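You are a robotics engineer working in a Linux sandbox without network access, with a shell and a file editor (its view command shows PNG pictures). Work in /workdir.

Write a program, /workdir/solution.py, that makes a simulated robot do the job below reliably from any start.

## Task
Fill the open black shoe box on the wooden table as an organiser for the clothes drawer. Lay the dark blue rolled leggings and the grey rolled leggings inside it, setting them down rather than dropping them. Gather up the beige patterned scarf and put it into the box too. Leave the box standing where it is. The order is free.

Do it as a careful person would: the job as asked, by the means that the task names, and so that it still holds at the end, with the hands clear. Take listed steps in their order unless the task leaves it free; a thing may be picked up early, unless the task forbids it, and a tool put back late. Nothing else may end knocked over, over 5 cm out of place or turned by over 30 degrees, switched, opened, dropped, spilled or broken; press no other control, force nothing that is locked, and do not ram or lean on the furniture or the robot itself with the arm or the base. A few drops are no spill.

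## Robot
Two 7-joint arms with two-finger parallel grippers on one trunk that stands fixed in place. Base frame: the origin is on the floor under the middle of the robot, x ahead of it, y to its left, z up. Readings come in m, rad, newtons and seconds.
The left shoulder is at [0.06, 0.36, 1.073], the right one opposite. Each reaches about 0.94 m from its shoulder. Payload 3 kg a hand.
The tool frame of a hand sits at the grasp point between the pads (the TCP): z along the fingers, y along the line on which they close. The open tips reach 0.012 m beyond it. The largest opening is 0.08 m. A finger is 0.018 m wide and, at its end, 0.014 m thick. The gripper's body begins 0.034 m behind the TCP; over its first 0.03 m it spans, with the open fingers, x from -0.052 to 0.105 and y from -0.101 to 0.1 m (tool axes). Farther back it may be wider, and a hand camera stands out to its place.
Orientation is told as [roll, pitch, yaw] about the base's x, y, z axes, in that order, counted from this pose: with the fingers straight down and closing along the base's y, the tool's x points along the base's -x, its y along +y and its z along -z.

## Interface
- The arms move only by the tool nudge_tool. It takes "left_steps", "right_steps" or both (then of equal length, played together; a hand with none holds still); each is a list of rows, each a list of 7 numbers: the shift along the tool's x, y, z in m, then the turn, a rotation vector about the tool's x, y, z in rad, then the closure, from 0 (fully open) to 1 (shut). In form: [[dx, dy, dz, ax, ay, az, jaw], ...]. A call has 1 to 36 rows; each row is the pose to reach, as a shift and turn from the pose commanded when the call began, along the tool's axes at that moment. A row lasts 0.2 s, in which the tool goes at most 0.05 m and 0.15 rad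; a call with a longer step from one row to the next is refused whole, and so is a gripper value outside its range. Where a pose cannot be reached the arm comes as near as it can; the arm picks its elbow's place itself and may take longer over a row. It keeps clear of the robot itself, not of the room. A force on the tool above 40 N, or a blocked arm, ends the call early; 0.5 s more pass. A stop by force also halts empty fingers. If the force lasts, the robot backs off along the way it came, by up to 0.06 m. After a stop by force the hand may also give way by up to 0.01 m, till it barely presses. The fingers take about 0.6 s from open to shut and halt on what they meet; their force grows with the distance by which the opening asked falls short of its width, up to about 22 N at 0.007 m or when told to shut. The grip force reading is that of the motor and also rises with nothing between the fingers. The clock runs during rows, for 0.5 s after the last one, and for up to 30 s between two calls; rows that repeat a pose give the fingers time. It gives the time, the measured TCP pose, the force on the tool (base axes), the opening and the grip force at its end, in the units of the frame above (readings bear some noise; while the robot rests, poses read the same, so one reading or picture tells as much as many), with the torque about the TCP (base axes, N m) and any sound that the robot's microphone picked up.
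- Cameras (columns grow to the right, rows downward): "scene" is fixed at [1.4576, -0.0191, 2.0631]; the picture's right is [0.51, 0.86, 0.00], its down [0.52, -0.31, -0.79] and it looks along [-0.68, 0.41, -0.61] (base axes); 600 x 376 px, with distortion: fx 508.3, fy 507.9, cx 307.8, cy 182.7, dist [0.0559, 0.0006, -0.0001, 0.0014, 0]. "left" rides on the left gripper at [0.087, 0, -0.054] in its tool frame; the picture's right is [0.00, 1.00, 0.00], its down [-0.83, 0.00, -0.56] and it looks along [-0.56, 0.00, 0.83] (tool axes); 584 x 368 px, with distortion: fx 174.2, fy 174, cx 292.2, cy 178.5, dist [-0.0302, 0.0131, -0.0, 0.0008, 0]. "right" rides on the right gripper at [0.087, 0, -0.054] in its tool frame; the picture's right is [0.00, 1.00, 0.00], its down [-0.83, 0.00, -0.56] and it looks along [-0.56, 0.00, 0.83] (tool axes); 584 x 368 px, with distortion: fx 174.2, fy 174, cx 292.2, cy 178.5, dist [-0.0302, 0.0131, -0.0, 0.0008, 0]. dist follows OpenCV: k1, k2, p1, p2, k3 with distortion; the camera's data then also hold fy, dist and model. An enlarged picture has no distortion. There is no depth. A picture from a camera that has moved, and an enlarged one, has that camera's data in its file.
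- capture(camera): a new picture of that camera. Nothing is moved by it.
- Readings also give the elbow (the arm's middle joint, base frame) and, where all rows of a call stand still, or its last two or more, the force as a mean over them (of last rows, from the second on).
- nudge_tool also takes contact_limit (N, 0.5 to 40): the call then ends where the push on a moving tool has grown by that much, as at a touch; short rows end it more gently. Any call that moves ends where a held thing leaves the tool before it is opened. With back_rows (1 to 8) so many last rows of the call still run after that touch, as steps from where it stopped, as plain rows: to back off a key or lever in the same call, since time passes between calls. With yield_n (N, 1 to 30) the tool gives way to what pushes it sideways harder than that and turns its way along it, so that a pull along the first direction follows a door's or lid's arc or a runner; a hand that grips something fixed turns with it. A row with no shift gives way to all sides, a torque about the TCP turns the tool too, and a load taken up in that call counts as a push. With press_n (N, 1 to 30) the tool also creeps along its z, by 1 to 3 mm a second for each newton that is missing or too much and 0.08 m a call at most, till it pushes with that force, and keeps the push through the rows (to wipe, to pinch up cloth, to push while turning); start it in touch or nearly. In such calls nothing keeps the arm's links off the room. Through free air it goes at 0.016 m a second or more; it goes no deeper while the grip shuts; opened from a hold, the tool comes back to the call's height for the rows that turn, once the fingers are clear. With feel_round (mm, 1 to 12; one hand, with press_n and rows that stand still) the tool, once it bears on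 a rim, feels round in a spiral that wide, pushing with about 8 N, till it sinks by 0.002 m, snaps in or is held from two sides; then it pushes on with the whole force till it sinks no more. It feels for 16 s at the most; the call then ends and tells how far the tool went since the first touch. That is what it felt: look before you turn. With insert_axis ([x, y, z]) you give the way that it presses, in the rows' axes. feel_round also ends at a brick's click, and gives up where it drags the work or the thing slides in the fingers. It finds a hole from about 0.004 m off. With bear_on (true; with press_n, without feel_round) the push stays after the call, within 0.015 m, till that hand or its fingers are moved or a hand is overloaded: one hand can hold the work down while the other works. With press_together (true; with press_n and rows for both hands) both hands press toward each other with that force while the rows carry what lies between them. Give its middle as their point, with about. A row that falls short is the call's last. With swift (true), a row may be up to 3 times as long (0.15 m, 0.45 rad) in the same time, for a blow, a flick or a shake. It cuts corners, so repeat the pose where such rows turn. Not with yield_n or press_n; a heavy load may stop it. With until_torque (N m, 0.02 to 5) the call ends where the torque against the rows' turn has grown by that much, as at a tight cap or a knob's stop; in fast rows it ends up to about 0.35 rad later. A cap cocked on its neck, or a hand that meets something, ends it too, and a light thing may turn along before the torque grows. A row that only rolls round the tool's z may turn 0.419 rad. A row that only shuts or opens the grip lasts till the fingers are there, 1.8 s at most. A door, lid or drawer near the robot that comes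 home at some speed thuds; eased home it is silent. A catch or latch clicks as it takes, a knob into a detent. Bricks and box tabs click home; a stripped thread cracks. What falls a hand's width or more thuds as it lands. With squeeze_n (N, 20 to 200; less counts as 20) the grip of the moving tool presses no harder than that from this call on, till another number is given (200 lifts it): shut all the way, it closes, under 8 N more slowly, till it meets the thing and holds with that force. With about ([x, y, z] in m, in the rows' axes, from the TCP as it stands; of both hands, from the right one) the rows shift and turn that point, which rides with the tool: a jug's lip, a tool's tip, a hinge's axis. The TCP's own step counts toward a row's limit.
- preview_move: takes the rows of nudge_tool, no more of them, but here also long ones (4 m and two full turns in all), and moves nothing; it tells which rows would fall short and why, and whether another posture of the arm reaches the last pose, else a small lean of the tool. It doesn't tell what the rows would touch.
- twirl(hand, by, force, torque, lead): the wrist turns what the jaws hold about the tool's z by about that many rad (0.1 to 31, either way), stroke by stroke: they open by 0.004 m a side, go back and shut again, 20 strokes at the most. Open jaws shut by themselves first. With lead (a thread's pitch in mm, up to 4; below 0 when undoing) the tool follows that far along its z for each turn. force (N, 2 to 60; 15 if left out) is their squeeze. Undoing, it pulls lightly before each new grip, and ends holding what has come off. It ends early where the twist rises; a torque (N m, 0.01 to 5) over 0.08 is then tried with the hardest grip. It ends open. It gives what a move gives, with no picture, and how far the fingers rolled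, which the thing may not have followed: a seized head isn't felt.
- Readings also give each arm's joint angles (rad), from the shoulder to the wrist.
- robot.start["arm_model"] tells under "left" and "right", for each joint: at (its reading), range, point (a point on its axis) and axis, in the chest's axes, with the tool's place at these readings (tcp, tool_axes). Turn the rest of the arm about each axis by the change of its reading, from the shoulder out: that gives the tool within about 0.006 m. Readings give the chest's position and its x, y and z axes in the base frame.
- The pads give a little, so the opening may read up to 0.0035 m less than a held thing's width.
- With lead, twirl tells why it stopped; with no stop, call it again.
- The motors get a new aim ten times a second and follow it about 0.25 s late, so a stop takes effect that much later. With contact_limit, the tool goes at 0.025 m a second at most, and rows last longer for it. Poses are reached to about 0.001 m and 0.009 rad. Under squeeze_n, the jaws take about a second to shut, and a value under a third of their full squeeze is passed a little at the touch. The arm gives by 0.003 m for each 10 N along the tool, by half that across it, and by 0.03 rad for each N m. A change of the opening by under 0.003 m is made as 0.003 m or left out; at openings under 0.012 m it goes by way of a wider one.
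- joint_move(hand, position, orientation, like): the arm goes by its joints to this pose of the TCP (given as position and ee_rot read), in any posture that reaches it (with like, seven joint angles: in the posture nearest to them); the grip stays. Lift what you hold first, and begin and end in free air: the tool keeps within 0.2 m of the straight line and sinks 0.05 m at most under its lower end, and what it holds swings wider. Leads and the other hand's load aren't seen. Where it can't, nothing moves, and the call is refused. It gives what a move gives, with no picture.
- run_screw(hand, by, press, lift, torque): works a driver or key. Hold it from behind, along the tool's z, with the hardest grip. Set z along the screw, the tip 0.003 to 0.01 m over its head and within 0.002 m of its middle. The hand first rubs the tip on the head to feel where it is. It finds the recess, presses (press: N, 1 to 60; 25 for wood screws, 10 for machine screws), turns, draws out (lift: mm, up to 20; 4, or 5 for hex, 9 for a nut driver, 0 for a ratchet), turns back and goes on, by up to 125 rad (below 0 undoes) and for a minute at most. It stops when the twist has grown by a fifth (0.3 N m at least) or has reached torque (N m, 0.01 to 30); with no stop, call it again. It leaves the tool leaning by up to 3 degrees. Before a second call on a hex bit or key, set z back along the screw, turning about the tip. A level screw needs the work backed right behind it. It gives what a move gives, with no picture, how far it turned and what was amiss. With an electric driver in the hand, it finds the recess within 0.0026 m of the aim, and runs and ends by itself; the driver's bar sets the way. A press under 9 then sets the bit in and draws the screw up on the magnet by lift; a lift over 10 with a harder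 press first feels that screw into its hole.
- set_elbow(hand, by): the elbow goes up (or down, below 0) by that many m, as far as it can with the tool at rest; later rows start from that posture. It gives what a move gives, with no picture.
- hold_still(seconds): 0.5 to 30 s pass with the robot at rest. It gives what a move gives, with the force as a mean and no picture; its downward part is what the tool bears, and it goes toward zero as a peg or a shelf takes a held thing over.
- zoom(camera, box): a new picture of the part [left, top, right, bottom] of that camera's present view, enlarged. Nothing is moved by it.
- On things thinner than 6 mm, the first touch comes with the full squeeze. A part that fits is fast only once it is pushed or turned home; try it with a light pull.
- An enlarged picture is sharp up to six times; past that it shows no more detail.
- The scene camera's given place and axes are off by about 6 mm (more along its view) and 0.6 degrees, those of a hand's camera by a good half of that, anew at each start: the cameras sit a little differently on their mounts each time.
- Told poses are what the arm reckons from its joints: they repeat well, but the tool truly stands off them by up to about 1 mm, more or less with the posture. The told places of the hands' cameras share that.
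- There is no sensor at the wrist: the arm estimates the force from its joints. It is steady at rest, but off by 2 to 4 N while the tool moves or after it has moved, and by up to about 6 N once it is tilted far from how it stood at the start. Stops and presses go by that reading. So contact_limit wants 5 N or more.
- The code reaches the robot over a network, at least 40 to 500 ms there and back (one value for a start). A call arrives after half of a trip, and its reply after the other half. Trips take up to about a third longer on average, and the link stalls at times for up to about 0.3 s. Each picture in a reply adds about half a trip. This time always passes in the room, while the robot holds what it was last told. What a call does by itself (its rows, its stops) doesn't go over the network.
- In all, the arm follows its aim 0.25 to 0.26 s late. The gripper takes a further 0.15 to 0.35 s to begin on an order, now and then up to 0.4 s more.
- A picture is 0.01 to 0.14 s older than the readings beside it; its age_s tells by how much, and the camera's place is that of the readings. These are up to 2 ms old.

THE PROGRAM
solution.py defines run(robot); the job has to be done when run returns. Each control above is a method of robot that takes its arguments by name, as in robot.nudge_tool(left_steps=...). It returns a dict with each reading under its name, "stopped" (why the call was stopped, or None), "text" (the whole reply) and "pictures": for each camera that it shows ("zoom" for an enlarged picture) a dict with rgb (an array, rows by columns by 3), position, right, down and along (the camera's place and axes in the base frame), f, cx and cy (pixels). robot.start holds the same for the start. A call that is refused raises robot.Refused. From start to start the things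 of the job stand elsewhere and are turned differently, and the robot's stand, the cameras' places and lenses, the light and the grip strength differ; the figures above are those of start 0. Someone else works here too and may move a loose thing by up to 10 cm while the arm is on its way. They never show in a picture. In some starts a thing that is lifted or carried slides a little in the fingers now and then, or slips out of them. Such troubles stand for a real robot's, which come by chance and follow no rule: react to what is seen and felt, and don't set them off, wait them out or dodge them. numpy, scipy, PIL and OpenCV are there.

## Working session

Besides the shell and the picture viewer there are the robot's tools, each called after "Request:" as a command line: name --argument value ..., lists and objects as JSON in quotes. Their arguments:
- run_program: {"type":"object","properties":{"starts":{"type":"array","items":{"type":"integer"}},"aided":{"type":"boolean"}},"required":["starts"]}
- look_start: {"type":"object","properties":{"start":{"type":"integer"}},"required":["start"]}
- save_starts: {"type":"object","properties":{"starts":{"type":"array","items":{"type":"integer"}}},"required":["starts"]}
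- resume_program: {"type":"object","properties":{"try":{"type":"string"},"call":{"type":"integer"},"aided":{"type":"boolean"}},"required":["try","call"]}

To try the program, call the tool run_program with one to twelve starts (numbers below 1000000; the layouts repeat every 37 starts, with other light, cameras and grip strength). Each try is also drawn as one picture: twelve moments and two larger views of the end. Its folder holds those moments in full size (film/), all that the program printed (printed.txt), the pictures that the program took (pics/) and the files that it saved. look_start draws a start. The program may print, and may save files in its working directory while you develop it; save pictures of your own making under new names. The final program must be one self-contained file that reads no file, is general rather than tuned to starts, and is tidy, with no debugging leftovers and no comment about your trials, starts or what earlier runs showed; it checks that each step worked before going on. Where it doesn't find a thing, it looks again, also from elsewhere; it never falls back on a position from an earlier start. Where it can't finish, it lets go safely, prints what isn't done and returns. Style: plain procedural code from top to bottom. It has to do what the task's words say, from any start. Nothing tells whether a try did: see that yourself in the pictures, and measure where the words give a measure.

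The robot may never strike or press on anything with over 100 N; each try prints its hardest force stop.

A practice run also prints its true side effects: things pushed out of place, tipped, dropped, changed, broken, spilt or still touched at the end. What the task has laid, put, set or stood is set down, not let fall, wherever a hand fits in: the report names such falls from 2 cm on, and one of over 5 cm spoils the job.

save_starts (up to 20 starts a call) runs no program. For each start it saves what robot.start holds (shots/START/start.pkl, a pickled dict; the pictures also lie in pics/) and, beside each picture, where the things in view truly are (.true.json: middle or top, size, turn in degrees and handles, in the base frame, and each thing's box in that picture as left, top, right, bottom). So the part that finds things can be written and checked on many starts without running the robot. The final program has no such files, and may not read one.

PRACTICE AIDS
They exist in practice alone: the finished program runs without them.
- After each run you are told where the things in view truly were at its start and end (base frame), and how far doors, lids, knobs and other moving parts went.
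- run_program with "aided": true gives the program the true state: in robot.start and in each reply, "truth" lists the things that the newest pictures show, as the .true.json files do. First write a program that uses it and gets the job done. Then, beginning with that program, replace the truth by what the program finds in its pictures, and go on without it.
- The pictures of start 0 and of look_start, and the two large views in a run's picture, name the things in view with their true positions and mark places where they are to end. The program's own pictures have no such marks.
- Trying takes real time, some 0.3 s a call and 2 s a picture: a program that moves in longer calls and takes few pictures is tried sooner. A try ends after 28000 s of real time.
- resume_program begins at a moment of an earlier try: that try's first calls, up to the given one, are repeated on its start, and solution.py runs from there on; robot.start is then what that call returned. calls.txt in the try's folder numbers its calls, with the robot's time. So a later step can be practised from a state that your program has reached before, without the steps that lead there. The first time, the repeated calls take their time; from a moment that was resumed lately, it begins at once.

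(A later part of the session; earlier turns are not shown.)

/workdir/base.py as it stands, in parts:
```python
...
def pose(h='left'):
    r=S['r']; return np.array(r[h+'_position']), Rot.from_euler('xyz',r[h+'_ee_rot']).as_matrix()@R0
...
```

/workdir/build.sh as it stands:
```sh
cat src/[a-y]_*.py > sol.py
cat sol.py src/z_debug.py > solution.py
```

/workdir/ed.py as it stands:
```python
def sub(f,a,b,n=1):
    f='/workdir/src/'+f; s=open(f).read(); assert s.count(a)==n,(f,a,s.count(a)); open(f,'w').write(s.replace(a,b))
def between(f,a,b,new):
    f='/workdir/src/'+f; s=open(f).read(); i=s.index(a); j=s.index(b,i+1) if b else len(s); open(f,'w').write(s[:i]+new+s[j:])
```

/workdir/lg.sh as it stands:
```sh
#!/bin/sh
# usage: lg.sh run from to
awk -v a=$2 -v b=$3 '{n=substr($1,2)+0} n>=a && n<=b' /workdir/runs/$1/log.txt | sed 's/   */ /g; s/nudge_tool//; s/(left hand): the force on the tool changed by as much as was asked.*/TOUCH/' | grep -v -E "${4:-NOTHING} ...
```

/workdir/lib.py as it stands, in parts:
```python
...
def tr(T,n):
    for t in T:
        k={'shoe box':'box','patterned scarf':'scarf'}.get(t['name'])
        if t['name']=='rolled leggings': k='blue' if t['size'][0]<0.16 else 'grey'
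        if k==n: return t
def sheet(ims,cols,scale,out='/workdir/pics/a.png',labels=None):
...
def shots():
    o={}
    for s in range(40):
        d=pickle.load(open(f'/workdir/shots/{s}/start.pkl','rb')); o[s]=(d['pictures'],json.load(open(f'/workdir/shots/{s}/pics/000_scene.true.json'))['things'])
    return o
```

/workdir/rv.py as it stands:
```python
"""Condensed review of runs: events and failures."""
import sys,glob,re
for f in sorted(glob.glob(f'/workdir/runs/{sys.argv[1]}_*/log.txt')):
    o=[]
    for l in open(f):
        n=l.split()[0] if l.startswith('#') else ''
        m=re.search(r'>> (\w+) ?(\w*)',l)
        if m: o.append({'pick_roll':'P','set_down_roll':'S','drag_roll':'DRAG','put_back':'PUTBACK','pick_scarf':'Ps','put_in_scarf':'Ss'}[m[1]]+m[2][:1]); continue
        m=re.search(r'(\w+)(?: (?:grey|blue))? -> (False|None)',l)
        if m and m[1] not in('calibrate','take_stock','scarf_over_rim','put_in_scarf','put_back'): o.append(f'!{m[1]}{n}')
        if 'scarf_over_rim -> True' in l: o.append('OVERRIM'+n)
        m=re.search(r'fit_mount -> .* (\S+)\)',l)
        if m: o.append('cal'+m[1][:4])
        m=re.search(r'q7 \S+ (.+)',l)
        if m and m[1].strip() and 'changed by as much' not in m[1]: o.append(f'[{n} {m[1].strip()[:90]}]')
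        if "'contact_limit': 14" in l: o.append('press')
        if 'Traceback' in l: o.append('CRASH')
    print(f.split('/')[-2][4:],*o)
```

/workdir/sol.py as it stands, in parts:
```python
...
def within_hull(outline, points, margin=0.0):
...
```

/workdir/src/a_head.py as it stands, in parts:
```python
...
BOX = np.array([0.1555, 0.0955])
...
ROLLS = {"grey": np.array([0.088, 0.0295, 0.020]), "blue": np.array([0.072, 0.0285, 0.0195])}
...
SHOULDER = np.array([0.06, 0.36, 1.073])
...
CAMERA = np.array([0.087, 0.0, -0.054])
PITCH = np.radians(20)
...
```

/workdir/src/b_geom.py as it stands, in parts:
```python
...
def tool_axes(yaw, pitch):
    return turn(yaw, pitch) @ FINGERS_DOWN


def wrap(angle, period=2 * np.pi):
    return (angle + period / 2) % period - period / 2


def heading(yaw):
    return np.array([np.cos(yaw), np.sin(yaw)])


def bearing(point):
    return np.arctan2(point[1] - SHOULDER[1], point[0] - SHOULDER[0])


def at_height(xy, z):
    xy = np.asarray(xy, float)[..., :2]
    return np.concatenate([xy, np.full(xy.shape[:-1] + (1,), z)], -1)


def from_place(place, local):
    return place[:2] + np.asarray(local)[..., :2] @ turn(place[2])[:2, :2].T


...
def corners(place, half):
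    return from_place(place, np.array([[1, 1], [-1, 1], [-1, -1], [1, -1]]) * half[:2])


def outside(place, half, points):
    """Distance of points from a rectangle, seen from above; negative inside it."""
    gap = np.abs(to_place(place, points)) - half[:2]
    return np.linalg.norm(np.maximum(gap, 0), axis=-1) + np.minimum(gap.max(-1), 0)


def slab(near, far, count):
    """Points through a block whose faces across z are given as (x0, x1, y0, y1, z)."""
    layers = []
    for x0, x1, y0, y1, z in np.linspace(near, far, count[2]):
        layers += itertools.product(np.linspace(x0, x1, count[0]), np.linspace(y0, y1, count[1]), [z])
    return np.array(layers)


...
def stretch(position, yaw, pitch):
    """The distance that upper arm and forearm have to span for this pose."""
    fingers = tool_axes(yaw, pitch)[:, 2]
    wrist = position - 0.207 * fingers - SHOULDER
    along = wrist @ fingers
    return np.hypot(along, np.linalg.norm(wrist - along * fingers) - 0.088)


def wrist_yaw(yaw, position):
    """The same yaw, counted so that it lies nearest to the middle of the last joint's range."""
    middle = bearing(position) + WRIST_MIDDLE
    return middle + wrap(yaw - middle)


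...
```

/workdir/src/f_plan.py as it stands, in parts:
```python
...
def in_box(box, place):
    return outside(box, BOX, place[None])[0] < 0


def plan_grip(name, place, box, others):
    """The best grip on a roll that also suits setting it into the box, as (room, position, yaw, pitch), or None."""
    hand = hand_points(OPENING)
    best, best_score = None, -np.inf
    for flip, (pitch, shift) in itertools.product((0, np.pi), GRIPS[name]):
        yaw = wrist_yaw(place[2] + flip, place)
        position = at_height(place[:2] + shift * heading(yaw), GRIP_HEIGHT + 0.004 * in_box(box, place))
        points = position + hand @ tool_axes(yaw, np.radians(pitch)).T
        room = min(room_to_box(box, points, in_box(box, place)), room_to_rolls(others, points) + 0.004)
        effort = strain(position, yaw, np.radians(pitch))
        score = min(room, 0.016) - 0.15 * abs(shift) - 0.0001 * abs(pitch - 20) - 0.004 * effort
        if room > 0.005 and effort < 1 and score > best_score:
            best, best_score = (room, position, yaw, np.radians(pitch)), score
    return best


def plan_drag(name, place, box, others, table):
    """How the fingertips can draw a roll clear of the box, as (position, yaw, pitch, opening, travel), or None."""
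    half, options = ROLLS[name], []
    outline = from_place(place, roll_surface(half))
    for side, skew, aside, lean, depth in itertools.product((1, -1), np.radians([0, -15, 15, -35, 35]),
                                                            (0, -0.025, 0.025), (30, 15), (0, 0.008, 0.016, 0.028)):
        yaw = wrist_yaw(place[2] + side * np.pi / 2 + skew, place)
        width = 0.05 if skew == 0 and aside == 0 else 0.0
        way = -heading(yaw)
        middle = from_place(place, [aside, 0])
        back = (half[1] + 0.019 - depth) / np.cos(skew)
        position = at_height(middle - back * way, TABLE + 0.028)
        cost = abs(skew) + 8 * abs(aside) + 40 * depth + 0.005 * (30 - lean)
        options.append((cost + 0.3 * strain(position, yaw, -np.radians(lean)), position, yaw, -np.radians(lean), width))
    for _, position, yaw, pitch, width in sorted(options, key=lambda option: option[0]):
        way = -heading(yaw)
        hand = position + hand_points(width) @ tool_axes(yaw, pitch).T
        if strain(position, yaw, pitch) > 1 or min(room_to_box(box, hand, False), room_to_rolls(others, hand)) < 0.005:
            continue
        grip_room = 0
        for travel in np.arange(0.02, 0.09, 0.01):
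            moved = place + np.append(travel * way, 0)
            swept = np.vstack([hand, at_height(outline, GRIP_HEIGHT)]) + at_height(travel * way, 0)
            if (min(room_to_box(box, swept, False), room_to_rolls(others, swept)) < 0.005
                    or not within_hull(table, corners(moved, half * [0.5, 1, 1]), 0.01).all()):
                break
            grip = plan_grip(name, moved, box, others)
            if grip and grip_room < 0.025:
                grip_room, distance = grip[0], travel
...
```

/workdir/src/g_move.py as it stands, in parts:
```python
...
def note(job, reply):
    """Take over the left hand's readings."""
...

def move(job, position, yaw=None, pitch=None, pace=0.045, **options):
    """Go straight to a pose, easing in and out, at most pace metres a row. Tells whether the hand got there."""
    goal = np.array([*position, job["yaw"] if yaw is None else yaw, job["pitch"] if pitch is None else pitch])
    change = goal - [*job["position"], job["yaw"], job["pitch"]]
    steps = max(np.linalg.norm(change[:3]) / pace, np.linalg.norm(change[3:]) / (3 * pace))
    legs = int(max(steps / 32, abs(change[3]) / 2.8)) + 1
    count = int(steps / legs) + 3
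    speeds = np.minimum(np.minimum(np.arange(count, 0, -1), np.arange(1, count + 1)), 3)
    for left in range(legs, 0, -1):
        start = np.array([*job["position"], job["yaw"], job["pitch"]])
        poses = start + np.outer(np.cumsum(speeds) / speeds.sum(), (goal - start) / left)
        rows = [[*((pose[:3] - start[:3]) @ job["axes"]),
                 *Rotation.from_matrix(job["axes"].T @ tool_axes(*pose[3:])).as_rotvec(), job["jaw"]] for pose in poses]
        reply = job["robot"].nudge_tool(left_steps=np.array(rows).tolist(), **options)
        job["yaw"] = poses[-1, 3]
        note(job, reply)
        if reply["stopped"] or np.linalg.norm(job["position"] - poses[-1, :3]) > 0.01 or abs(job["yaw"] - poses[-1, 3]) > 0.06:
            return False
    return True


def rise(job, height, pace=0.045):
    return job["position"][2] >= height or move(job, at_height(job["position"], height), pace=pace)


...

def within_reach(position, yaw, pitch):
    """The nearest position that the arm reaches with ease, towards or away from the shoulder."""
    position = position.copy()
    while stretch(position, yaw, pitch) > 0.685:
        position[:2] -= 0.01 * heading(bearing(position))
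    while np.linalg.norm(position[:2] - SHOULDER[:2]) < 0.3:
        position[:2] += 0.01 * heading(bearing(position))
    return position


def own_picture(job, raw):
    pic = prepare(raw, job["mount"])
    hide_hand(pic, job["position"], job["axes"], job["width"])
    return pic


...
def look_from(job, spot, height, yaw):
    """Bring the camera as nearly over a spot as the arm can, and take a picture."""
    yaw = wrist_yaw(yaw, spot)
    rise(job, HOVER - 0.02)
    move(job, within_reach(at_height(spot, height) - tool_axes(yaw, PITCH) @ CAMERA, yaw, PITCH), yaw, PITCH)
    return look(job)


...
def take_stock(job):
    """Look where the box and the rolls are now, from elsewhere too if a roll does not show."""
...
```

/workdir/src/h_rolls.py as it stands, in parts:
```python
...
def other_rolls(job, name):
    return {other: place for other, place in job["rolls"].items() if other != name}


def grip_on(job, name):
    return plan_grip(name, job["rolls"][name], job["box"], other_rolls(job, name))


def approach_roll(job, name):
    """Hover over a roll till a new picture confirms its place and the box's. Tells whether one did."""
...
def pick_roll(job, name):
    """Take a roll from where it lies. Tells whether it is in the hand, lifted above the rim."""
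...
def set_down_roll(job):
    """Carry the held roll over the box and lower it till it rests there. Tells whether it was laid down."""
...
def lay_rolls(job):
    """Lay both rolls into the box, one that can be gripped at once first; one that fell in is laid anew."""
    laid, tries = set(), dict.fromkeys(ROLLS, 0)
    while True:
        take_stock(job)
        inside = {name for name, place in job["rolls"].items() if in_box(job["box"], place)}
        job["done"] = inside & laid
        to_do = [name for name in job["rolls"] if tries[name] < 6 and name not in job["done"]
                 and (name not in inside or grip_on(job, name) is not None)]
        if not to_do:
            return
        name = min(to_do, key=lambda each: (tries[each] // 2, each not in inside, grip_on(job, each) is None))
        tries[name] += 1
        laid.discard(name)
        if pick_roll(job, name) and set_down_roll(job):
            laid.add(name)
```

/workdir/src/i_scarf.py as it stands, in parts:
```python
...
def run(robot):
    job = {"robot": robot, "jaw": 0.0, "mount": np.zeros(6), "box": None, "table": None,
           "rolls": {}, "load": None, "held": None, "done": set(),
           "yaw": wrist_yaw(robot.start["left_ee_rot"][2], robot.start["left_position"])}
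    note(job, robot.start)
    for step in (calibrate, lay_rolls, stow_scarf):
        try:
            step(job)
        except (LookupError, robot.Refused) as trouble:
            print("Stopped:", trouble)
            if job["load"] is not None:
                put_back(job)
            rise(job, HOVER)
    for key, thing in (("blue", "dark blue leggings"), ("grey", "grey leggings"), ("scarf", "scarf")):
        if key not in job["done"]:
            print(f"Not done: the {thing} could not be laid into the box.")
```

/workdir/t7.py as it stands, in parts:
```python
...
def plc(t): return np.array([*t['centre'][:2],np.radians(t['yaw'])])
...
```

```bash
cd /workdir; python - <<'E'
from ed import *
between('g_move.py','def move(','def rise(','''def route(start, goal, pace):
    """Poses along the straight way, drawn in where that is out of reach, and the number of rows up to each."""
    span = max(0.69, *(stretch(pose[:3], *pose[3:]) for pose in (start, goal)))
    poses = np.array([[*within_reach(pose[:3], *pose[3:], span), *pose[3:]] for pose in np.linspace(start, goal, 50)])
    steps = np.diff(poses, axis=0, prepend=poses[:1])
    lengths = np.maximum(np.linalg.norm(steps[:, :3], axis=1), np.linalg.norm(steps[:, 3:], axis=1) / 3)
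    return poses, np.cumsum(lengths / pace + 1e-9)


def move(job, position, yaw=None, pitch=None, pace=0.045, **options):
    """Go to a pose, easing in and out, at most pace metres a row. Tells whether the hand got there."""
    goal = np.array([*position, job["yaw"] if yaw is None else yaw, job["pitch"] if pitch is None else pitch])
    while True:
        start = np.array([*job["position"], job["yaw"], job["pitch"]])
        way, rows_to = route(start, goal, pace)
        legs = int(max(rows_to[-1] / 32, abs(goal[3] - start[3]) / 2.7)) + 1
        count = int(rows_to[-1] / legs) + 3
        speeds = np.minimum(np.minimum(np.arange(count, 0, -1), np.arange(1, count + 1)), 3)
        marks = np.cumsum(speeds) / speeds.sum() * rows_to[-1] / legs
        poses = np.stack([np.interp(marks, rows_to, column) for column in way.T], 1)
        rows = [[*((pose[:3] - start[:3]) @ job["axes"]),
                 *Rotation.from_matrix(job["axes"].T @ tool_axes(*pose[3:])).as_rotvec(), job["jaw"]] for pose in poses]
        reply = job["robot"].nudge_tool(left_steps=np.array(rows).tolist(), **options)
        job["yaw"] = poses[-1, 3]
        note(job, reply)
        arrived = np.linalg.norm(job["position"] - poses[-1, :3]) < 0.01 and abs(job["yaw"] - poses[-1, 3]) < 0.06
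        if reply["stopped"] or not arrived or legs == 1:
            return arrived and not reply["stopped"]


''')
between('g_move.py','def within_reach(','def own_picture','')
sub('b_geom.py','def wrist_yaw(','''def within_reach(position, yaw, pitch, span=0.685):
    """The position, drawn towards the shoulder as far as the arm needs to reach it with ease."""
    while stretch(position, yaw, pitch) > span + 0.0005:
        position = position - (stretch(position, yaw, pitch) - span) * at_height(heading(bearing(position)), 0)
    return position


def wrist_yaw(''')
sub('g_move.py','''    move(job, within_reach(at_height(spot, height) - tool_axes(yaw, PITCH) @ CAMERA, yaw, PITCH), yaw, PITCH)
''','''    position = at_height(spot, height) - tool_axes(yaw, PITCH) @ CAMERA
    position[:2] += max(0, 0.3 - np.linalg.norm(position[:2] - SHOULDER[:2])) * heading(bearing(spot))
    move(job, within_reach(position, yaw, PITCH), yaw, PITCH)
''')
sub('f_plan.py','''def plan_grip(name, place, box, others):
    """The best grip on a roll that also suits setting it into the box, as (room, position, yaw, pitch), or None."""
''','''def plan_grip(name, place, box, others, shunned=()):
    """The best grip on a roll that also suits setting it into the box, as (room, position, yaw, pitch), or None.

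    The other way round is preferred to a yaw that is among the shunned ones."""
''')
sub('f_plan.py','''        score = min(room, 0.016) - 0.15 * abs(shift) - 0.0001 * abs(pitch - 20) - 0.004 * effort
''','''        score = (min(room, 0.016) - 0.15 * abs(shift) - 0.0001 * abs(pitch - 20) - 0.004 * effort
                 - 0.008 * sum(abs(wrap(yaw - each)) < 0.5 for each in shunned))
''')
sub('h_rolls.py','job["box"], other_rolls(job, name))\n\n\ndef approach','job["box"], other_rolls(job, name), job["tried"][name][1:])\n\n\ndef approach')
between('h_rolls.py','    laid, tries = set()',None,'''    laid, tried = set(), job["tried"]
    while True:
        take_stock(job)
        inside = {name for name, place in job["rolls"].items() if in_box(job["box"], place)}
        job["done"] = inside & laid
        grips = {name: grip_on(job, name) for name in job["rolls"] if name not in job["done"] and len(tried[name]) < 6}
        to_do = [name for name, grip in grips.items() if grip is not None or name not in inside]
        if not to_do:
            return
        name = min(to_do, key=lambda each: (len(tried[each]) // 2, each not in inside, grips[each] is None))
        laid.discard(name)
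        if pick_roll(job, name) and set_down_roll(job):
            laid.add(name)
        tried[name].append(np.nan if grips[name] is None else grips[name][2])
''')
sub('i_scarf.py','"done": set(),','"done": set(), "tried": {name: [] for name in ROLLS},')
E
sh build.sh; cat > t17.py <<'E'
from t7 import *
rng=np.random.default_rng(1); N=0; drag=0; bad=[]
for s,(p,T) in shots().items():
    if s>36: break
    box=plc(tr(T,'box')); pl={n:plc(tr(T,n)) for n in ROLLS}
    for n in ROLLS:
        oth={k:v for k,v in pl.items() if k!=n}
        for k in range(14):
            q=pl[n]+np.append(rng.uniform(0.05,0.1)*heading(rng.uniform(0,7)),0); pts=from_place(q,slab((-1,1,-1,1,0),(-1,1,-1,1,0),(9,4,1))*ROLLS[n])
            if outside(box,BOX,pts).min()<0.005 or min(outside(v,ROLLS[k],pts).min() for k,v in oth.items())<0.005 or not within_hull(tab,pts).all(): continue
            N+=1
            if plan_grip(n,q,box,oth) is None:
                drag+=1
                if plan_drag(n,q,box,oth,tab) is None:
                    alone=plan_grip(n,q,box,{}) or plan_drag(n,q,box,{},tab)
                    r=np.linalg.norm(q[:2]-SHOULDER[:2])
                    print(s,n,np.round(q,3),'r %.2f'%r,'rel %.0f'%np.degrees(wrap(q[2]-bearing(q),np.pi)),'box gap %.3f'%outside(box,BOX,pts).min(),'OK alone' if alone else '',flush=True); bad.append(1)
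print(N,drag,len(bad))
E
time python t17.py
```

```text
11 blue [0.305 0.886 0.646] r 0.58 rel -28 box gap 0.016 
11 blue [0.273 0.847 0.646] r 0.53 rel -29 box gap 0.006 
11 blue [0.236 0.829 0.646] r 0.50 rel -32 box gap 0.014 
12 grey [ 0.239  1.129 -2.496] r 0.79 rel -40 box gap 0.055 
12 grey [ 0.228  1.133 -2.496] r 0.79 rel -41 box gap 0.064 
13 grey [0.058 1.237 1.431] r 0.88 rel -8 box gap 0.368 
25 blue [0.39  1.081 0.541] r 0.79 rel -34 box gap 0.011 
789 85 7
real	0m13.033s
user	0m12.927s
sys	0m0.164s
```

```bash
cd /workdir; cat > t18.py <<'E'
from t7 import *
S=shots(); ims=[]
for s,n,q in [(11,'blue',[0.305,0.886,0.646]),(11,'blue',[0.236,0.829,0.646]),(12,'grey',[0.239,1.129,-2.496]),(25,'blue',[0.39,1.081,0.541])]:
    T=S[s][1]; box=plc(tr(T,'box')); pl={k:plc(tr(T,k)) for k in ROLLS}; im=np.full((450,450,3),255,'u1')
    f=lambda p:np.int32(np.stack([(p[...,0]+0.15)*500,450-(p[...,1]-0.35)*500],-1))
    cv2.polylines(im,[f(corners(box,BOX))],True,(0,0,0)); cv2.polylines(im,[f(tab)],True,(150,100,0))
    for k in pl: cv2.polylines(im,[f(corners(pl[k],ROLLS[k]))],True,(150,150,150))
    cv2.polylines(im,[f(corners(np.array(q),ROLLS[n]))],True,(255,0,0)); cv2.circle(im,tuple(f(SHOULDER[:2]).tolist()),395,(0,200,0))
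    ims.append(im); print(box)
sheet(ims,4,0.8)
E
python t18.py
```

```text
[ 0.361       0.75       -2.47836754]
[ 0.361       0.75       -2.47836754]
[ 0.336       0.901      -2.00712864]
[ 0.389       0.884      -2.35619449]
```

View /workdir/pics/a.png

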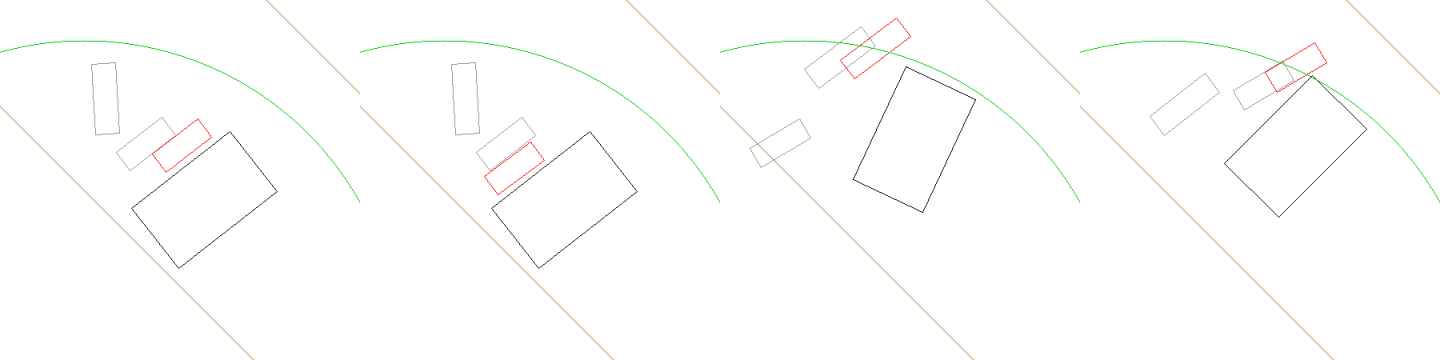

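```bash
cd /workdir; python - <<'E'
from ed import *
sub('f_plan.py','''    for side, skew, aside, lean, depth in itertools.product((1, -1), np.radians([0, -15, 15, -35, 35]),
                                                            (0, -0.025, 0.025), (30, 15), (0, 0.008, 0.016, 0.028)):''',
'''    for side, skew, aside, lean, depth in itertools.product((1, -1), np.radians([0, -15, 15, -35, 35]),
                                                            (0, -0.025, 0.025), (30, 15), np.arange(6) * 0.009):''')
sub('f_plan.py','np.arange(0.02, 0.09, 0.01)','np.arange(0.02, 0.11, 0.01)')
E
sh build.sh; python t17.py; python t7.py | grep DRAG
```

```text
12 grey [ 0.239  1.129 -2.496] r 0.79 rel -40 box gap 0.055 
12 grey [ 0.228  1.133 -2.496] r 0.79 rel -41 box gap 0.064 
13 grey [0.058 1.237 1.431] r 0.88 rel -8 box gap 0.368 
25 blue [0.39  1.081 0.541] r 0.79 rel -34 box gap 0.011 
789 85 4
1: grey room 43 p20 s0 e0.0 -> [-42.  -0.] p20 r8 e0.0 0.1s | blue DRAG (array([0.   , 0.048]), 0, -15, 0.05, np.float64(0.048)) -> [42.  0.] p20 r8 e0.0 0.2s |
2: grey room 87 p20 s0 e0.0 -> [-42.   0.] p20 r8 e0.0 0.1s | blue DRAG (array([ 0.   , -0.047]), 0, -15, 0.05, np.float64(0.108)) -> [42. -0.] p20 r9 e0.0 0.2s |
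7: grey room 185 p20 s0 e0.0 -> [42.  0.] p20 r8 e0.0 0.1s | blue DRAG (array([-0.   ,  0.047]), 0, -30, 0.05, np.float64(0.058)) -> [-42.  -0.] p20 r8 e0.0 0.2s |
11: grey room 70 p15 s0 e0.0 -> [42. -0.] p18 r9 e0.0 0.1s | blue DRAG (array([ 0.   , -0.047]), 0, -15, 0.05, np.float64(0.048)) -> [-42.   0.] p20 r9 e0.0 0.2s |
22: grey room 211 p20 s0 e0.0 -> [42. -0.] p20 r8 e0.0 0.1s | blue DRAG (array([ 0.   , -0.047]), 0, -30, 0.05, np.float64(0.058)) -> [-42.  -0.] p20 r8 e0.0 0.2s |
25: grey room 67 p20 s0 e0.0 -> [42.  0.] p20 r8 e0.0 0.1s | blue DRAG (array([ 0.   , -0.039]), 0, -30, 0.05, np.float64(0.078)) -> [-42.   0.] p20 r8 e0.0 0.3s |
28: grey room 135 p15 s0 e0.1 -> [42.  0.] p18 r8 e0.0 0.1s | blue DRAG (array([ 0.025, -0.038]), 0, -30, 0.0, np.float64(0.078)) -> [-42.  -0.] p20 r8 e0.1 0.3s |
```

Request:
run_program --starts '[130,111,114,116,117,119,120,122,124,126,128,129]' --aided true

```text
start 130: the program ran to its end; ended at 161 s after 82 calls; force stops 0; side effects: none; picture: runs/008_start130/film.png
truly, at the start (base frame, m): rolled leggings middle [0.117, 0.907, 0.82], turned -114.0 degrees; shoe box middle [0.366, 1.029, 0.858], turned -18.0 degrees; rolled leggings middle [0.017, 1.123, 0.82], turned 39.0 degrees; patterned scarf middle [0.523, 0.623, 0.807], its own corners (two of the hem, then the upper outer ends) [[0.543, 0.805, 0.801], [0.341, 0.615, 0.819], [0.51, 0.428, 0.806], [0.699, 0.607, 0.803]], the middle of its top edge [0.589, 0.516, 0.811], 34% lying open
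truly, at the end (base frame, m): rolled leggings middle [0.407, 1.016, 0.824], turned 71.0 degrees; shoe box middle [0.366, 1.029, 0.858], turned -18.0 degrees; rolled leggings middle [0.323, 1.043, 0.824], turned 72.0 degrees; patterned scarf middle [0.371, 1.029, 0.854], its own corners (two of the hem, then the upper outer ends) [[0.261, 1.083, 0.805], [0.276, 0.998, 0.837], [0.47, 0.954, 0.805], [0.461, 1.06, 0.826]], the middle of its top edge [0.468, 0.961, 0.867], 15% lying open

start 111: the program ran to its end; ended at 156 s after 79 calls; force stops 0; side effects: none; picture: runs/008_start111/film.png
truly, at the start (base frame, m): rolled leggings middle [0.201, 0.699, 0.82], turned -93.0 degrees; shoe box middle [0.329, 0.865, 0.858], turned 135.0 degrees; rolled leggings middle [-0.022, 1.108, 0.82], turned 148.0 degrees; patterned scarf middle [0.487, 0.517, 0.807], its own corners (two of the hem, then the upper outer ends) [[0.507, 0.699, 0.801], [0.306, 0.509, 0.819], [0.475, 0.322, 0.806], [0.664, 0.501, 0.803]], the middle of its top edge [0.554, 0.41, 0.811], 34% lying open
truly, at the end (base frame, m): rolled leggings middle [0.358, 0.836, 0.824], turned 44.0 degrees; shoe box middle [0.329, 0.865, 0.858], turned 135.0 degrees; rolled leggings middle [0.298, 0.895, 0.824], turned -135.0 degrees; patterned scarf middle [0.331, 0.856, 0.857], its own corners (two of the hem, then the upper outer ends) [[0.283, 0.965, 0.818], [0.24, 0.878, 0.835], [0.374, 0.722, 0.805], [0.429, 0.844, 0.821]], the middle of its top edge [0.382, 0.759, 0.851], 14% lying open
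truly, parts that move: iron heat dial turns from 0 (shut) to 270 (open) degrees: 0 at the start, 0 to 0 on the way, 0 at the end

start 114: the program ran to its end; ended at 227 s after 130 calls; force stops 0; side effects: none; picture: runs/008_start114/film.png
truly, at the start (base frame, m): rolled leggings middle [0.278, 0.698, 0.82], turned 145.0 degrees; shoe box middle [0.484, 0.929, 0.858], turned -113.0 degrees; rolled leggings middle [0.059, 0.879, 0.82], turned 6.0 degrees; patterned scarf middle [0.594, 0.552, 0.807], its own corners (two of the hem, then the upper outer ends) [[0.613, 0.734, 0.801], [0.412, 0.545, 0.819], [0.581, 0.357, 0.806], [0.77, 0.537, 0.803]], the middle of its top edge [0.66, 0.446, 0.811], 34% lying open
truly, at the end (base frame, m): rolled leggings middle [0.461, 0.895, 0.824], turned 156.0 degrees; shoe box middle [0.484, 0.929, 0.858], turned -113.0 degrees; rolled leggings middle [0.501, 0.968, 0.824], turned -23.0 degrees; patterned scarf middle [0.482, 0.927, 0.858], its own corners (two of the hem, then the upper outer ends) [[0.565, 0.997, 0.807], [0.468, 1.014, 0.829], [0.381, 0.864, 0.805], [0.487, 0.839, 0.812]], the middle of its top edge [0.417, 0.837, 0.856], 15% lying open

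start 116: the program ran to its end; ended at 169 s after 88 calls; force stops 0; side effects: none; picture: runs/008_start116/film.png
truly, at the start (base frame, m): rolled leggings middle [0.333, 0.973, 0.82], turned 130.0 degrees; shoe box middle [0.428, 0.746, 0.858], turned -136.0 degrees; rolled leggings middle [0.097, 1.052, 0.82], turned 177.0 degrees; patterned scarf middle [0.664, 0.623, 0.807], its own corners (two of the hem, then the upper outer ends) [[0.684, 0.805, 0.801], [0.482, 0.615, 0.819], [0.652, 0.428, 0.806], [0.84, 0.607, 0.803]], the middle of its top edge [0.731, 0.517, 0.811], 34% lying open
truly, at the end (base frame, m): rolled leggings middle [0.464, 0.767, 0.824], turned 134.0 degrees; shoe box middle [0.428, 0.746, 0.858], turned -136.0 degrees; rolled leggings middle [0.399, 0.718, 0.824], turned 135.0 degrees; patterned scarf middle [0.448, 0.755, 0.86], its own corners (two of the hem, then the upper outer ends) [[0.362, 0.706, 0.828], [0.432, 0.669, 0.842], [0.507, 0.846, 0.805], [0.409, 0.812, 0.841]], the middle of its top edge [0.501, 0.85, 0.816], 14% lying open

start 117: the program ran to its end; ended at 143 s after 75 calls; force stops 0; side effects: none; picture: runs/008_start117/film.png
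truly, at the start (base frame, m): rolled leggings middle [0.286, 0.954, 0.82], turned 27.0 degrees; shoe box middle [0.52, 0.899, 0.858], turned 65.0 degrees; rolled leggings middle [-0.03, 1.089, 0.82], turned -75.0 degrees; patterned scarf middle [0.593, 0.553, 0.807], its own corners (two of the hem, then the upper outer ends) [[0.613, 0.734, 0.801], [0.412, 0.545, 0.819], [0.581, 0.357, 0.806], [0.77, 0.537, 0.803]], the middle of its top edge [0.66, 0.446, 0.811], 34% lying open
truly, at the end (base frame, m): rolled leggings middle [0.539, 0.937, 0.824], turned 154.0 degrees; shoe box middle [0.52, 0.899, 0.858], turned 65.0 degrees; rolled leggings middle [0.502, 0.863, 0.824], turned -25.0 degrees; patterned scarf middle [0.516, 0.895, 0.852], its own corners (two of the hem, then the upper outer ends) [[0.55, 1.014, 0.805], [0.493, 0.986, 0.837], [0.407, 0.801, 0.805], [0.532, 0.805, 0.824]], the middle of its top edge [0.456, 0.802, 0.846], 14% lying open
truly, parts that move: iron heat dial turns from 0 (shut) to 270 (open) degrees: 0 at the start, 0 to 0 on the way, 0 at the end

start 119: the program ran to its end; ended at 130 s after 73 calls; force stops 0; side effects: none; picture: runs/008_start119/film.png
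truly, at the start (base frame, m): rolled leggings middle [0.304, 1.013, 0.82], turned 125.0 degrees; shoe box middle [0.406, 0.766, 0.858], turned -146.0 degrees; rolled leggings middle [0.096, 1.018, 0.82], turned -68.0 degrees; patterned scarf middle [0.664, 0.623, 0.807], its own corners (two of the hem, then the upper outer ends) [[0.684, 0.805, 0.801], [0.482, 0.615, 0.819], [0.652, 0.428, 0.806], [0.84, 0.607, 0.803]], the middle of its top edge [0.731, 0.517, 0.811], 34% lying open
truly, at the end (base frame, m): rolled leggings middle [0.441, 0.79, 0.824], turned 123.0 degrees; shoe box middle [0.406, 0.766, 0.858], turned -146.0 degrees; rolled leggings middle [0.373, 0.743, 0.824], turned -56.0 degrees; patterned scarf middle [0.414, 0.77, 0.857], its own corners (two of the hem, then the upper outer ends) [[0.307, 0.744, 0.806], [0.373, 0.679, 0.831], [0.553, 0.792, 0.805], [0.465, 0.854, 0.805]], the middle of its top edge [0.524, 0.81, 0.857], 15% lying open

start 120: the program ran to its end; ended at 149 s after 76 calls; force stops 0; side effects: none; picture: runs/008_start120/film.png
truly, at the start (base frame, m): rolled leggings middle [0.138, 0.874, 0.82], turned 60.0 degrees; shoe box middle [0.444, 0.833, 0.858], turned 29.0 degrees; rolled leggings middle [0.027, 1.036, 0.82], turned -160.0 degrees; patterned scarf middle [0.594, 0.623, 0.807], its own corners (two of the hem, then the upper outer ends) [[0.613, 0.805, 0.801], [0.412, 0.615, 0.819], [0.581, 0.428, 0.806], [0.77, 0.607, 0.803]], the middle of its top edge [0.66, 0.516, 0.811], 34% lying open
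truly, at the end (base frame, m): rolled leggings middle [0.479, 0.852, 0.824], turned -62.0 degrees; shoe box middle [0.444, 0.833, 0.858], turned 29.0 degrees; rolled leggings middle [0.407, 0.813, 0.824], turned 120.0 degrees; patterned scarf middle [0.451, 0.833, 0.86], its own corners (two of the hem, then the upper outer ends) [[0.344, 0.811, 0.805], [0.398, 0.741, 0.818], [0.583, 0.85, 0.805], [0.489, 0.912, 0.81]], the middle of its top edge [0.561, 0.845, 0.853], 14% lying open

start 122: the program ran to its end; ended at 158 s after 83 calls; force stops 1, the hardest at 40 N; side effects: none; picture: runs/008_start122/film.png
truly, at the start (base frame, m): rolled leggings middle [0.215, 0.89, 0.82], turned 37.0 degrees; shoe box middle [0.361, 0.75, 0.858], turned -142.0 degrees; rolled leggings middle [0.113, 1.003, 0.82], turned 93.0 degrees; patterned scarf middle [0.593, 0.553, 0.807], its own corners (two of the hem, then the upper outer ends) [[0.613, 0.734, 0.801], [0.412, 0.545, 0.819], [0.581, 0.357, 0.806], [0.77, 0.537, 0.803]], the middle of its top edge [0.66, 0.446, 0.811], 34% lying open
truly, at the end (base frame, m): rolled leggings middle [0.395, 0.778, 0.824], turned 128.0 degrees; shoe box middle [0.361, 0.751, 0.858], turned -142.0 degrees; rolled leggings middle [0.33, 0.724, 0.824], turned 129.0 degrees; patterned scarf middle [0.363, 0.758, 0.857], its own corners (two of the hem, then the upper outer ends) [[0.273, 0.724, 0.805], [0.338, 0.668, 0.832], [0.483, 0.796, 0.806], [0.377, 0.845, 0.834]], the middle of its top edge [0.444, 0.836, 0.861], 15% lying open

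start 124: the program ran to its end; ended at 184 s after 90 calls; force stops 0; side effects: none; picture: runs/008_start124/film.png
truly, at the start (base frame, m): rolled leggings middle [0.152, 0.857, 0.82], turned 76.0 degrees; shoe box middle [0.451, 0.843, 0.858], turned -145.0 degrees; rolled leggings middle [0.039, 1.148, 0.82], turned 82.0 degrees; patterned scarf middle [0.523, 0.552, 0.807], its own corners (two of the hem, then the upper outer ends) [[0.543, 0.734, 0.801], [0.341, 0.545, 0.819], [0.51, 0.357, 0.806], [0.699, 0.537, 0.803]], the middle of its top edge [0.589, 0.446, 0.811], 34% lying open
truly, at the end (base frame, m): rolled leggings middle [0.487, 0.868, 0.824], turned 125.0 degrees; shoe box middle [0.451, 0.843, 0.858], turned -145.0 degrees; rolled leggings middle [0.418, 0.819, 0.824], turned 126.0 degrees; patterned scarf middle [0.458, 0.844, 0.856], its own corners (two of the hem, then the upper outer ends) [[0.348, 0.806, 0.805], [0.429, 0.757, 0.834], [0.604, 0.876, 0.805], [0.479, 0.939, 0.826]], the middle of its top edge [0.542, 0.907, 0.838], 16% lying open
truly, parts that move: iron heat dial turns from 0 (shut) to 270 (open) degrees: 0 at the start, 0 to 0 on the way, 0 at the end

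start 126: the program ran to its end; ended at 132 s after 73 calls; force stops 0; side effects: none; picture: runs/008_start126/film.png
truly, at the start (base frame, m): rolled leggings middle [0.186, 0.893, 0.82], turned -100.0 degrees; shoe box middle [0.283, 0.707, 0.858], turned -135.0 degrees; rolled leggings middle [0.027, 1.042, 0.82], turned -77.0 degrees; patterned scarf middle [0.487, 0.517, 0.807], its own corners (two of the hem, then the upper outer ends) [[0.507, 0.699, 0.801], [0.306, 0.509, 0.819], [0.475, 0.322, 0.806], [0.664, 0.501, 0.803]], the middle of its top edge [0.554, 0.41, 0.811], 34% lying open
truly, at the end (base frame, m): rolled leggings middle [0.254, 0.677, 0.824], turned -46.0 degrees; shoe box middle [0.283, 0.707, 0.858], turned -135.0 degrees; rolled leggings middle [0.313, 0.736, 0.824], turned -45.0 degrees; patterned scarf middle [0.292, 0.71, 0.856], its own corners (two of the hem, then the upper outer ends) [[0.181, 0.677, 0.812], [0.273, 0.617, 0.834], [0.415, 0.765, 0.805], [0.304, 0.808, 0.815]], the middle of its top edge [0.391, 0.758, 0.851], 15% lying open
truly, parts that move: iron heat dial turns from 0 (shut) to 270 (open) degrees: 0 at the start, 0 to 0 on the way, 0 at the end

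start 128: the program ran to its end; ended at 194 s after 87 calls; force stops 0; side effects: none; picture: runs/008_start128/film.png
truly, at the start (base frame, m): rolled leggings middle [0.231, 0.988, 0.82], turned -103.0 degrees; shoe box middle [0.426, 0.817, 0.858], turned -142.0 degrees; rolled leggings middle [0.069, 1.072, 0.82], turned -40.0 degrees; patterned scarf middle [0.594, 0.552, 0.807], its own corners (two of the hem, then the upper outer ends) [[0.613, 0.734, 0.801], [0.412, 0.545, 0.819], [0.581, 0.357, 0.806], [0.77, 0.537, 0.803]], the middle of its top edge [0.66, 0.446, 0.811], 34% lying open
truly, at the end (base frame, m): rolled leggings middle [0.459, 0.842, 0.824], turned 127.0 degrees; shoe box middle [0.426, 0.817, 0.858], turned -142.0 degrees; rolled leggings middle [0.395, 0.792, 0.824], turned -52.0 degrees; patterned scarf middle [0.43, 0.821, 0.856], its own corners (two of the hem, then the upper outer ends) [[0.321, 0.798, 0.805], [0.401, 0.733, 0.835], [0.573, 0.871, 0.805], [0.449, 0.912, 0.826]], the middle of its top edge [0.52, 0.882, 0.84], 15% lying open
truly, parts that move: iron heat dial turns from 0 (shut) to 270 (open) degrees: 0 at the start, 0 to 0 on the way, 0 at the end

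start 129: the program ran to its end; ended at 167 s after 77 calls; force stops 0; side effects: none; picture: runs/008_start129/film.png
truly, at the start (base frame, m): rolled leggings middle [0.081, 0.931, 0.82], turned -65.0 degrees; shoe box middle [0.504, 0.83, 0.858], turned 38.0 degrees; rolled leggings middle [-0.016, 1.127, 0.82], turned 121.0 degrees; patterned scarf middle [0.593, 0.553, 0.807], its own corners (two of the hem, then the upper outer ends) [[0.613, 0.734, 0.801], [0.412, 0.545, 0.819], [0.581, 0.357, 0.806], [0.77, 0.537, 0.803]], the middle of its top edge [0.66, 0.446, 0.811], 34% lying open
truly, at the end (base frame, m): rolled leggings middle [0.539, 0.855, 0.824], turned -52.0 degrees; shoe box middle [0.504, 0.83, 0.858], turned 38.0 degrees; rolled leggings middle [0.473, 0.803, 0.824], turned 128.0 degrees; patterned scarf middle [0.51, 0.836, 0.857], its own corners (two of the hem, then the upper outer ends) [[0.425, 0.793, 0.815], [0.487, 0.742, 0.834], [0.634, 0.894, 0.807], [0.577, 0.906, 0.81]], the middle of its top edge [0.598, 0.904, 0.857], 17% lying open
truly, parts that move: iron heat dial turns from 0 (shut) to 270 (open) degrees: 0 at the start, 0 to 0 on the way, 0 at the end
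```

```bash
cd /workdir; python rv.py 008; n=$(grep -n "40\|force" runs/008_start122/log.txt | grep -v "changed by" | grep stopped | head -1 | cut -d'#' -f2 | cut -d' ' -f1); ./lg.sh 008_start122 $((n-7)) $((n+5)) "roll_cand|box_stands"
```

```text
start111 cal0.09 Pg S Pb S Ps Ss
start114 cal0.25 Pb S Pg !measure_held#57 !pick_roll#59 Pg !measure_held#75 !pick_roll#77 Pg S Ps Ss
start116 cal0.31 Pg S Pb !pick_roll#43 Pb S Ps Ss
start117 cal0.12 Pg S Pb S Ps Ss
start119 cal0.37 Pg S Pb S Ps Ss
start120 cal0.52 Pg S Pb S Ps Ss
start122 cal0.64 Pg S [#27 stopped in row 6 (left hand): the force on the tool passed its limit at 40 N (the readings] Pb DRAGb S Ps Ss
start124 cal0.03 Pg S Pb !pick_roll#43 Pb S Ps Ss
start126 cal0.23 Pg S Pb S Ps Ss
start128 cal0.20 Pg !pick_roll#22 Pg S Pb S Ps Ss
start129 cal0.24 Pg S Pb S Ps Ss
start130 cal0.08 Pg S Pb S Ps Ss
#20 t33.7  {'contact_limit': 7} [0.1141, 1.0033, 0.8202] [0.002, 0.259, 1.627] w 0.08 g 0.1 F [-1.0, 2.5, -1.1] q7 0.063 
#21 t35.6  [0.1143, 1.0032, 0.8206] [-0.007, 0.26, 1.626] w 0.0464 g 29.3 F [0.1, 3.3, -0.9] q7 0.059 
#22 t35.6 fit_roll grey -> ([0.115 1.003 0.825 1.625 -0.039] 1.000 1.000) 
#22 t35.6 measure_held -> True [0.001 -0.001 -0.004 -0.001 -0.299] [0.115 1.003 0.825 1.625 -0.039]
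#22 t35.6 plan_set_down grey -> ([0.329 0.723 0.820] 2.242 0.305) 
#23 t38.3  [0.1146, 1.0036, 0.9658] [0.003, 0.262, 1.63] w 0.0462 g 28.4 F [0.2, 2.7, -3.0] q7 0.08 
#23 t38.3 TRUE grey [0.114, 1.003, 0.965] 93.0 0 [0.945, 0.985]
#23 t38.3 pick_roll grey -> True 
#23 t38.3 >> set_down_roll
#23 t38.3 plan_set_down grey -> ([0.329 0.723 0.820] 2.239 0.305) 
#24 t41.9  [0.3281, 0.7227, 0.9589] [0.002, 0.3, 2.236] w 0.0462 g 27.2 F [1.0, 2.8, -1.4] q7 0.97 
#24 t41.9 TRUE grey [0.328, 0.723, 0.958] 128.0 2 [0.935, 0.982]
#25 t41.9 fit_roll grey -> ([0.328 0.723 0.964 2.235 -0.008] 1.000 1.000) 
#25 t41.9 measure_held -> True [0.001 -0.000 -0.005 -0.001 -0.308] [0.328 0.723 0.964 2.235 -0.008]
#25 t41.9 fit_box -> ([0.362 0.750 0.669] 0.925) 
#25 t41.9 check_over_box -> True [0.362 0.750 0.669] 
#25 t41.9 plan_set_down grey -> ([0.329 0.724 0.819] 2.241 0.305) 
#26 t43.6  [0.3289, 0.724, 0.9569] [-0.004, 0.306, 2.243] w 0.0462 g 28.8 F [-0.1, 2.5, -2.3] q7 0.965 
#27 t49.9  {'contact_limit': 7} [0.3301, 0.7237, 0.8249] [0.005, 0.299, 2.248] w 0.0461 g 28.0 F [0.0, 2.0, -1.5] q7 0.822 stopped in row 6 (left hand): the force on the tool passed its limi
#27 t49.9 TRUE grey [0.33, 0.724, 0.824] 129.0 0 [0.804, 0.844]
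#28 t49.9 fit_roll grey -> ([0.330 0.725 0.829 2.241 -0.023] 1.000 1.000) 
#28 t49.9 measure_held -> True [0.000 -0.001 -0.004 -0.007 -0.322] [0.330 0.725 0.829 2.241 -0.023]
#28 t49.9 lower_roll -> True 
#29 t51.6  [0.3301, 0.7238, 0.8249] [0.005, 0.299, 2.248] w 0.0682 g 0.1 F [1.0, 1.8, -2.4] q7 0.822 
#30 t53.5  [0.3305, 0.7233, 0.9654] [0.004, 0.297, 2.248] w 0.0682 g 0.1 F [1.4, 2.0, -2.8] q7 0.991 
#30 t53.5 set_down_roll -> True 
#31 t56.5  [0.399, 0.7993, 1.25] [-0.003, 0.346, 0.915] w 0.08 g 0.0 F [-0.1, 1.6, -1.8] q7 0.007 
```

```bash
cd /workdir; ./lg.sh 008_start114 11 24 "box_stands|fit_box|survey"; ./lg.sh 008_start114 40 60 "box_stands|fit_box|survey" | cut -c1-150
```

```text
#11 t17.3  [0.4475, 0.8795, 1.2492] [-0.004, 0.349, -2.211] w 0.08 g 0.1 F [-1.0, -0.6, 0.4] q7 -3.136 
#13 t17.3 roll_candidates grey -> () 
#13 t17.3 roll_candidates grey -> ((0.642 [-0.085 1.418 0.698]) (0.496 [1.048 0.832 2.443]) (0.443 [0.280 0.555 2.269])) 
#14 t17.3 fit_roll grey -> ([-0.085 1.418 0.820 0.698 0.000] 0.000 0.000) 
#15 t17.3 fit_roll grey -> ([1.051 0.828 0.820 2.501 -0.001] 0.167 0.000) 
#16 t17.3 fit_roll grey -> ([0.277 0.549 0.820 2.349 -0.000] 0.422 0.000) 
#16 t17.3 roll_candidates blue -> () 
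#16 t17.3 roll_candidates blue -> ((0.837 [0.283 0.703 2.618]) (0.645 [0.283 0.703 2.094]) (0.490 [0.283 0.698 0.000])) 
#17 t17.3 fit_roll blue -> ([0.278 0.697 0.819 2.527 0.001] 0.978 1.000) 
#18 t24.5  [0.3898, 0.804, 1.1694] [0.0, 0.344, -0.522] w 0.08 g 0.1 F [0.1, -1.5, -0.9] q7 -1.271 
#19 t24.5 roll_candidates grey -> () 
#19 t24.5 roll_candidates grey -> ((0.507 [0.250 0.564 2.269]) (0.461 [0.131 0.883 0.175]) (0.445 [0.081 0.846 0.873])) 
#20 t24.5 fit_roll grey -> ([0.245 0.576 0.820 2.347 -0.001] 0.400 0.250) 
#21 t24.5 fit_roll grey -> ([0.125 0.886 0.820 0.105 0.001] 0.448 0.000) 
#22 t24.5 fit_roll grey -> ([0.081 0.846 0.820 0.873 0.000] 0.000 0.000) 
#23 t29.0  [0.1236, 0.9111, 1.1714] [0.0, 0.35, -0.005] w 0.08 g 0.1 F [0.3, -2.1, 0.7] q7 -1.278 
#24 t29.0 roll_candidates grey -> () 
#24 t29.0 roll_candidates grey -> ((0.886 [0.059 0.879 0.175]) (0.764 [-0.085 1.438 0.698]) (0.514 [0.058 0.880 2.793])) 
#40 t61.0  [0.4643, 0.8921, 0.9659] [0.0, 0.394, -0.394] w 0.0684 g 0.2 F [0.7, -1.7, -0.8] q7 -1.049 
#40 t61.0 set_down_roll -> True 
#41 t64.9  [0.4484, 0.8789, 1.2493] [-0.007, 0.352, -2.213] w 0.08 g 0.1 F [-0.7, -2.5, 0.1] q7 -3.131 
#43 t64.9 roll_candidates grey -> () 
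#43 t64.9 roll_candidates grey -> ((0.718 [-0.080 1.422 0.524]) (0.510 [-0.098 1.401 1.047]) (0.506 [1.048 0.831 2.443])) 
#44 t64.9 fit_roll grey -> ([-0.074 1.428 0.820 0.423 -0.000] 0.211 0.250) 
#45 t64.9 fit_roll grey -> ([-0.090 1.399 0.820 1.029 0.001] 0.144 0.000) 
#46 t64.9 fit_roll grey -> ([1.053 0.827 0.820 2.506 -0.002] 0.178 0.000) 
#46 t64.9 roll_candidates blue -> ((0.684 [0.459 0.894 2.618]) (0.508 [0.461 0.890 0.000]) (0.396 [0.459 0.897 2.094])) 
#46 t64.9 roll_candidates blue -> () 
#47 t64.9 fit_roll blue -> ([0.462 0.895 0.824 2.720 0.000] 1.000 1.000) 
#48 t72.8  [0.121, 0.8788, 1.1692] [-0.007, 0.349, 0.003] w 0.08 g 0.1 F [-0.3, -0.3, -1.4] q7 -1.248 
#49 t72.8 roll_candidates grey -> () 
#49 t72.8 roll_candidates grey -> ((0.886 [0.062 0.878 0.175]) (0.764 [-0.079 1.426 0.698]) (0.522 [0.063 0.882 2.793])) 
#50 t72.8 fit_roll grey -> ([0.059 0.879 0.821 0.100 0.000] 0.922 0.286) 
#50 t72.8 take_stock -> None {blue:[0.462 0.895 2.720] grey:[0.059 0.879 0.100]} 
#50 t72.8 >> pick_roll grey
#51 t76.3  [0.0601, 0.8797, 0.9663] [0.003, 0.346, 0.096] w 0.08 g 0.1 F [-1.0, -1.4, -0.1] q7 -1.105 
#52 t76.3 roll_candidates grey -> ((0.916 [0.064 0.880 0.175]) (0.542 [0.066 0.882 2.793]) (0.475 [-0.031 0.885 2.967])) 
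#52 t76.3 fit_roll grey -> ([0.059 0.879 0.821 0.100 -0.001] 0.922 0.500) 
#52 t76.3 fit_roll grey -> ([0.060 0.879 0.821 0.100 0.000] 0.922 0.500) 
#52 t76.3 approach_roll grey -> True 
#53 t78.1  [0.0591, 0.8786, 0.9665] [0.005, 0.354, 0.104] w 0.08 g 0.1 F [-0.7, -0.3, -0.2] q7 -1.091 
#54 t79.5  [0.059, 0.8797, 0.9359] [-0.007, 0.347, 0.101] w 0.08 g 0.1 F [-0.2, -0.7, -1.2] q7 -1.077 
#55 t84.9  {'contact_limit': 7} [0.0593, 0.8794, 0.8198] [0.002, 0.345, 0.096] w 0.08 g 0.1 F [-1.1, -1.0, -0.9] q7 -0.951 
#56 t87.2  [0.0592, 0.8795, 0.8199] [0.0, 0.344, 0.094] w 0.0482 g 19.8 F [-0.7, -0.9, -1.2] q7 -0.955 
#57 t87.2 fit_roll grey -> ([0.059 0.880 0.824 0.096 -0.032] 0.730 0.200) 
#57 t87.2 fit_roll grey -> ([0.062 0.880 0.824 0.094 -0.036] 0.647 0.000) 
#57 t87.2 fit_roll grey -> ([0.038 0.878 0.823 0.093 -0.025] 0.808 0.000) 
#57 t87.2 fit_roll grey -> ([0.099 0.883 0.820 0.094 -0.005] 0.000 0.000) 
#57 t87.2 fit_roll grey -> ([0.059 0.879 0.820 0.094 0.295] 0.000 0.000) 
#57 t87.2 fit_roll grey -> ([0.079 0.881 0.820 0.094 0.295] 0.000 0.000) 
#57 t87.2 fit_roll grey -> ([0.039 0.878 0.823 0.094 -0.024] 0.769 0.000) 
#57 t87.2 fit_roll grey -> ([0.099 0.883 0.820 0.094 0.295] 0.000 0.000) 
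#57 t87.2 fit_roll grey -> ([0.059 0.880 0.825 0.094 -0.042] 0.722 0.200) 
#57 t87.2 fit_roll grey -> ([0.062 0.880 0.825 0.094 -0.050] 0.636 0.000) 
#57 t87.2 fit_roll grey -> ([0.038 0.878 0.824 0.092 -0.045] 0.815 0.000) 
#57 t87.2 fit_roll grey -> ([0.099 0.883 0.820 0.094 -0.305] 0.000 0.000) 
#57 t87.2 measure_held -> False [0.000 0.000 0.000 0.000 -0.349] [0.059 0.879 0.820 0.094 -0.005]
#58 t89.3  [0.0593, 0.8795, 0.8198] [0.001, 0.352, 0.096] w 0.08 g 0.0 F [0.0, -0.6, -1.0] q7 -0.944 
#59 t91.2  [0.0589, 0.8791, 0.966] [0.001, 0.352, 0.096] w 0.08 g 0.1 F [1.3, -1.7, -1.3] q7 -1.105 
#59 t91.2 pick_roll grey -> False 
#60 t96.1  [0.4479, 0.8801, 1.2506] [0.0, 0.349, -2.206] w 0.08 g 0.0 F [-1.2, -0.2, -0.4] q7 -3.133 
```

```bash
cd /workdir; python dbg.py 3 0.8 114:12,19,49,52,57,75
```

```text
(no output)
```

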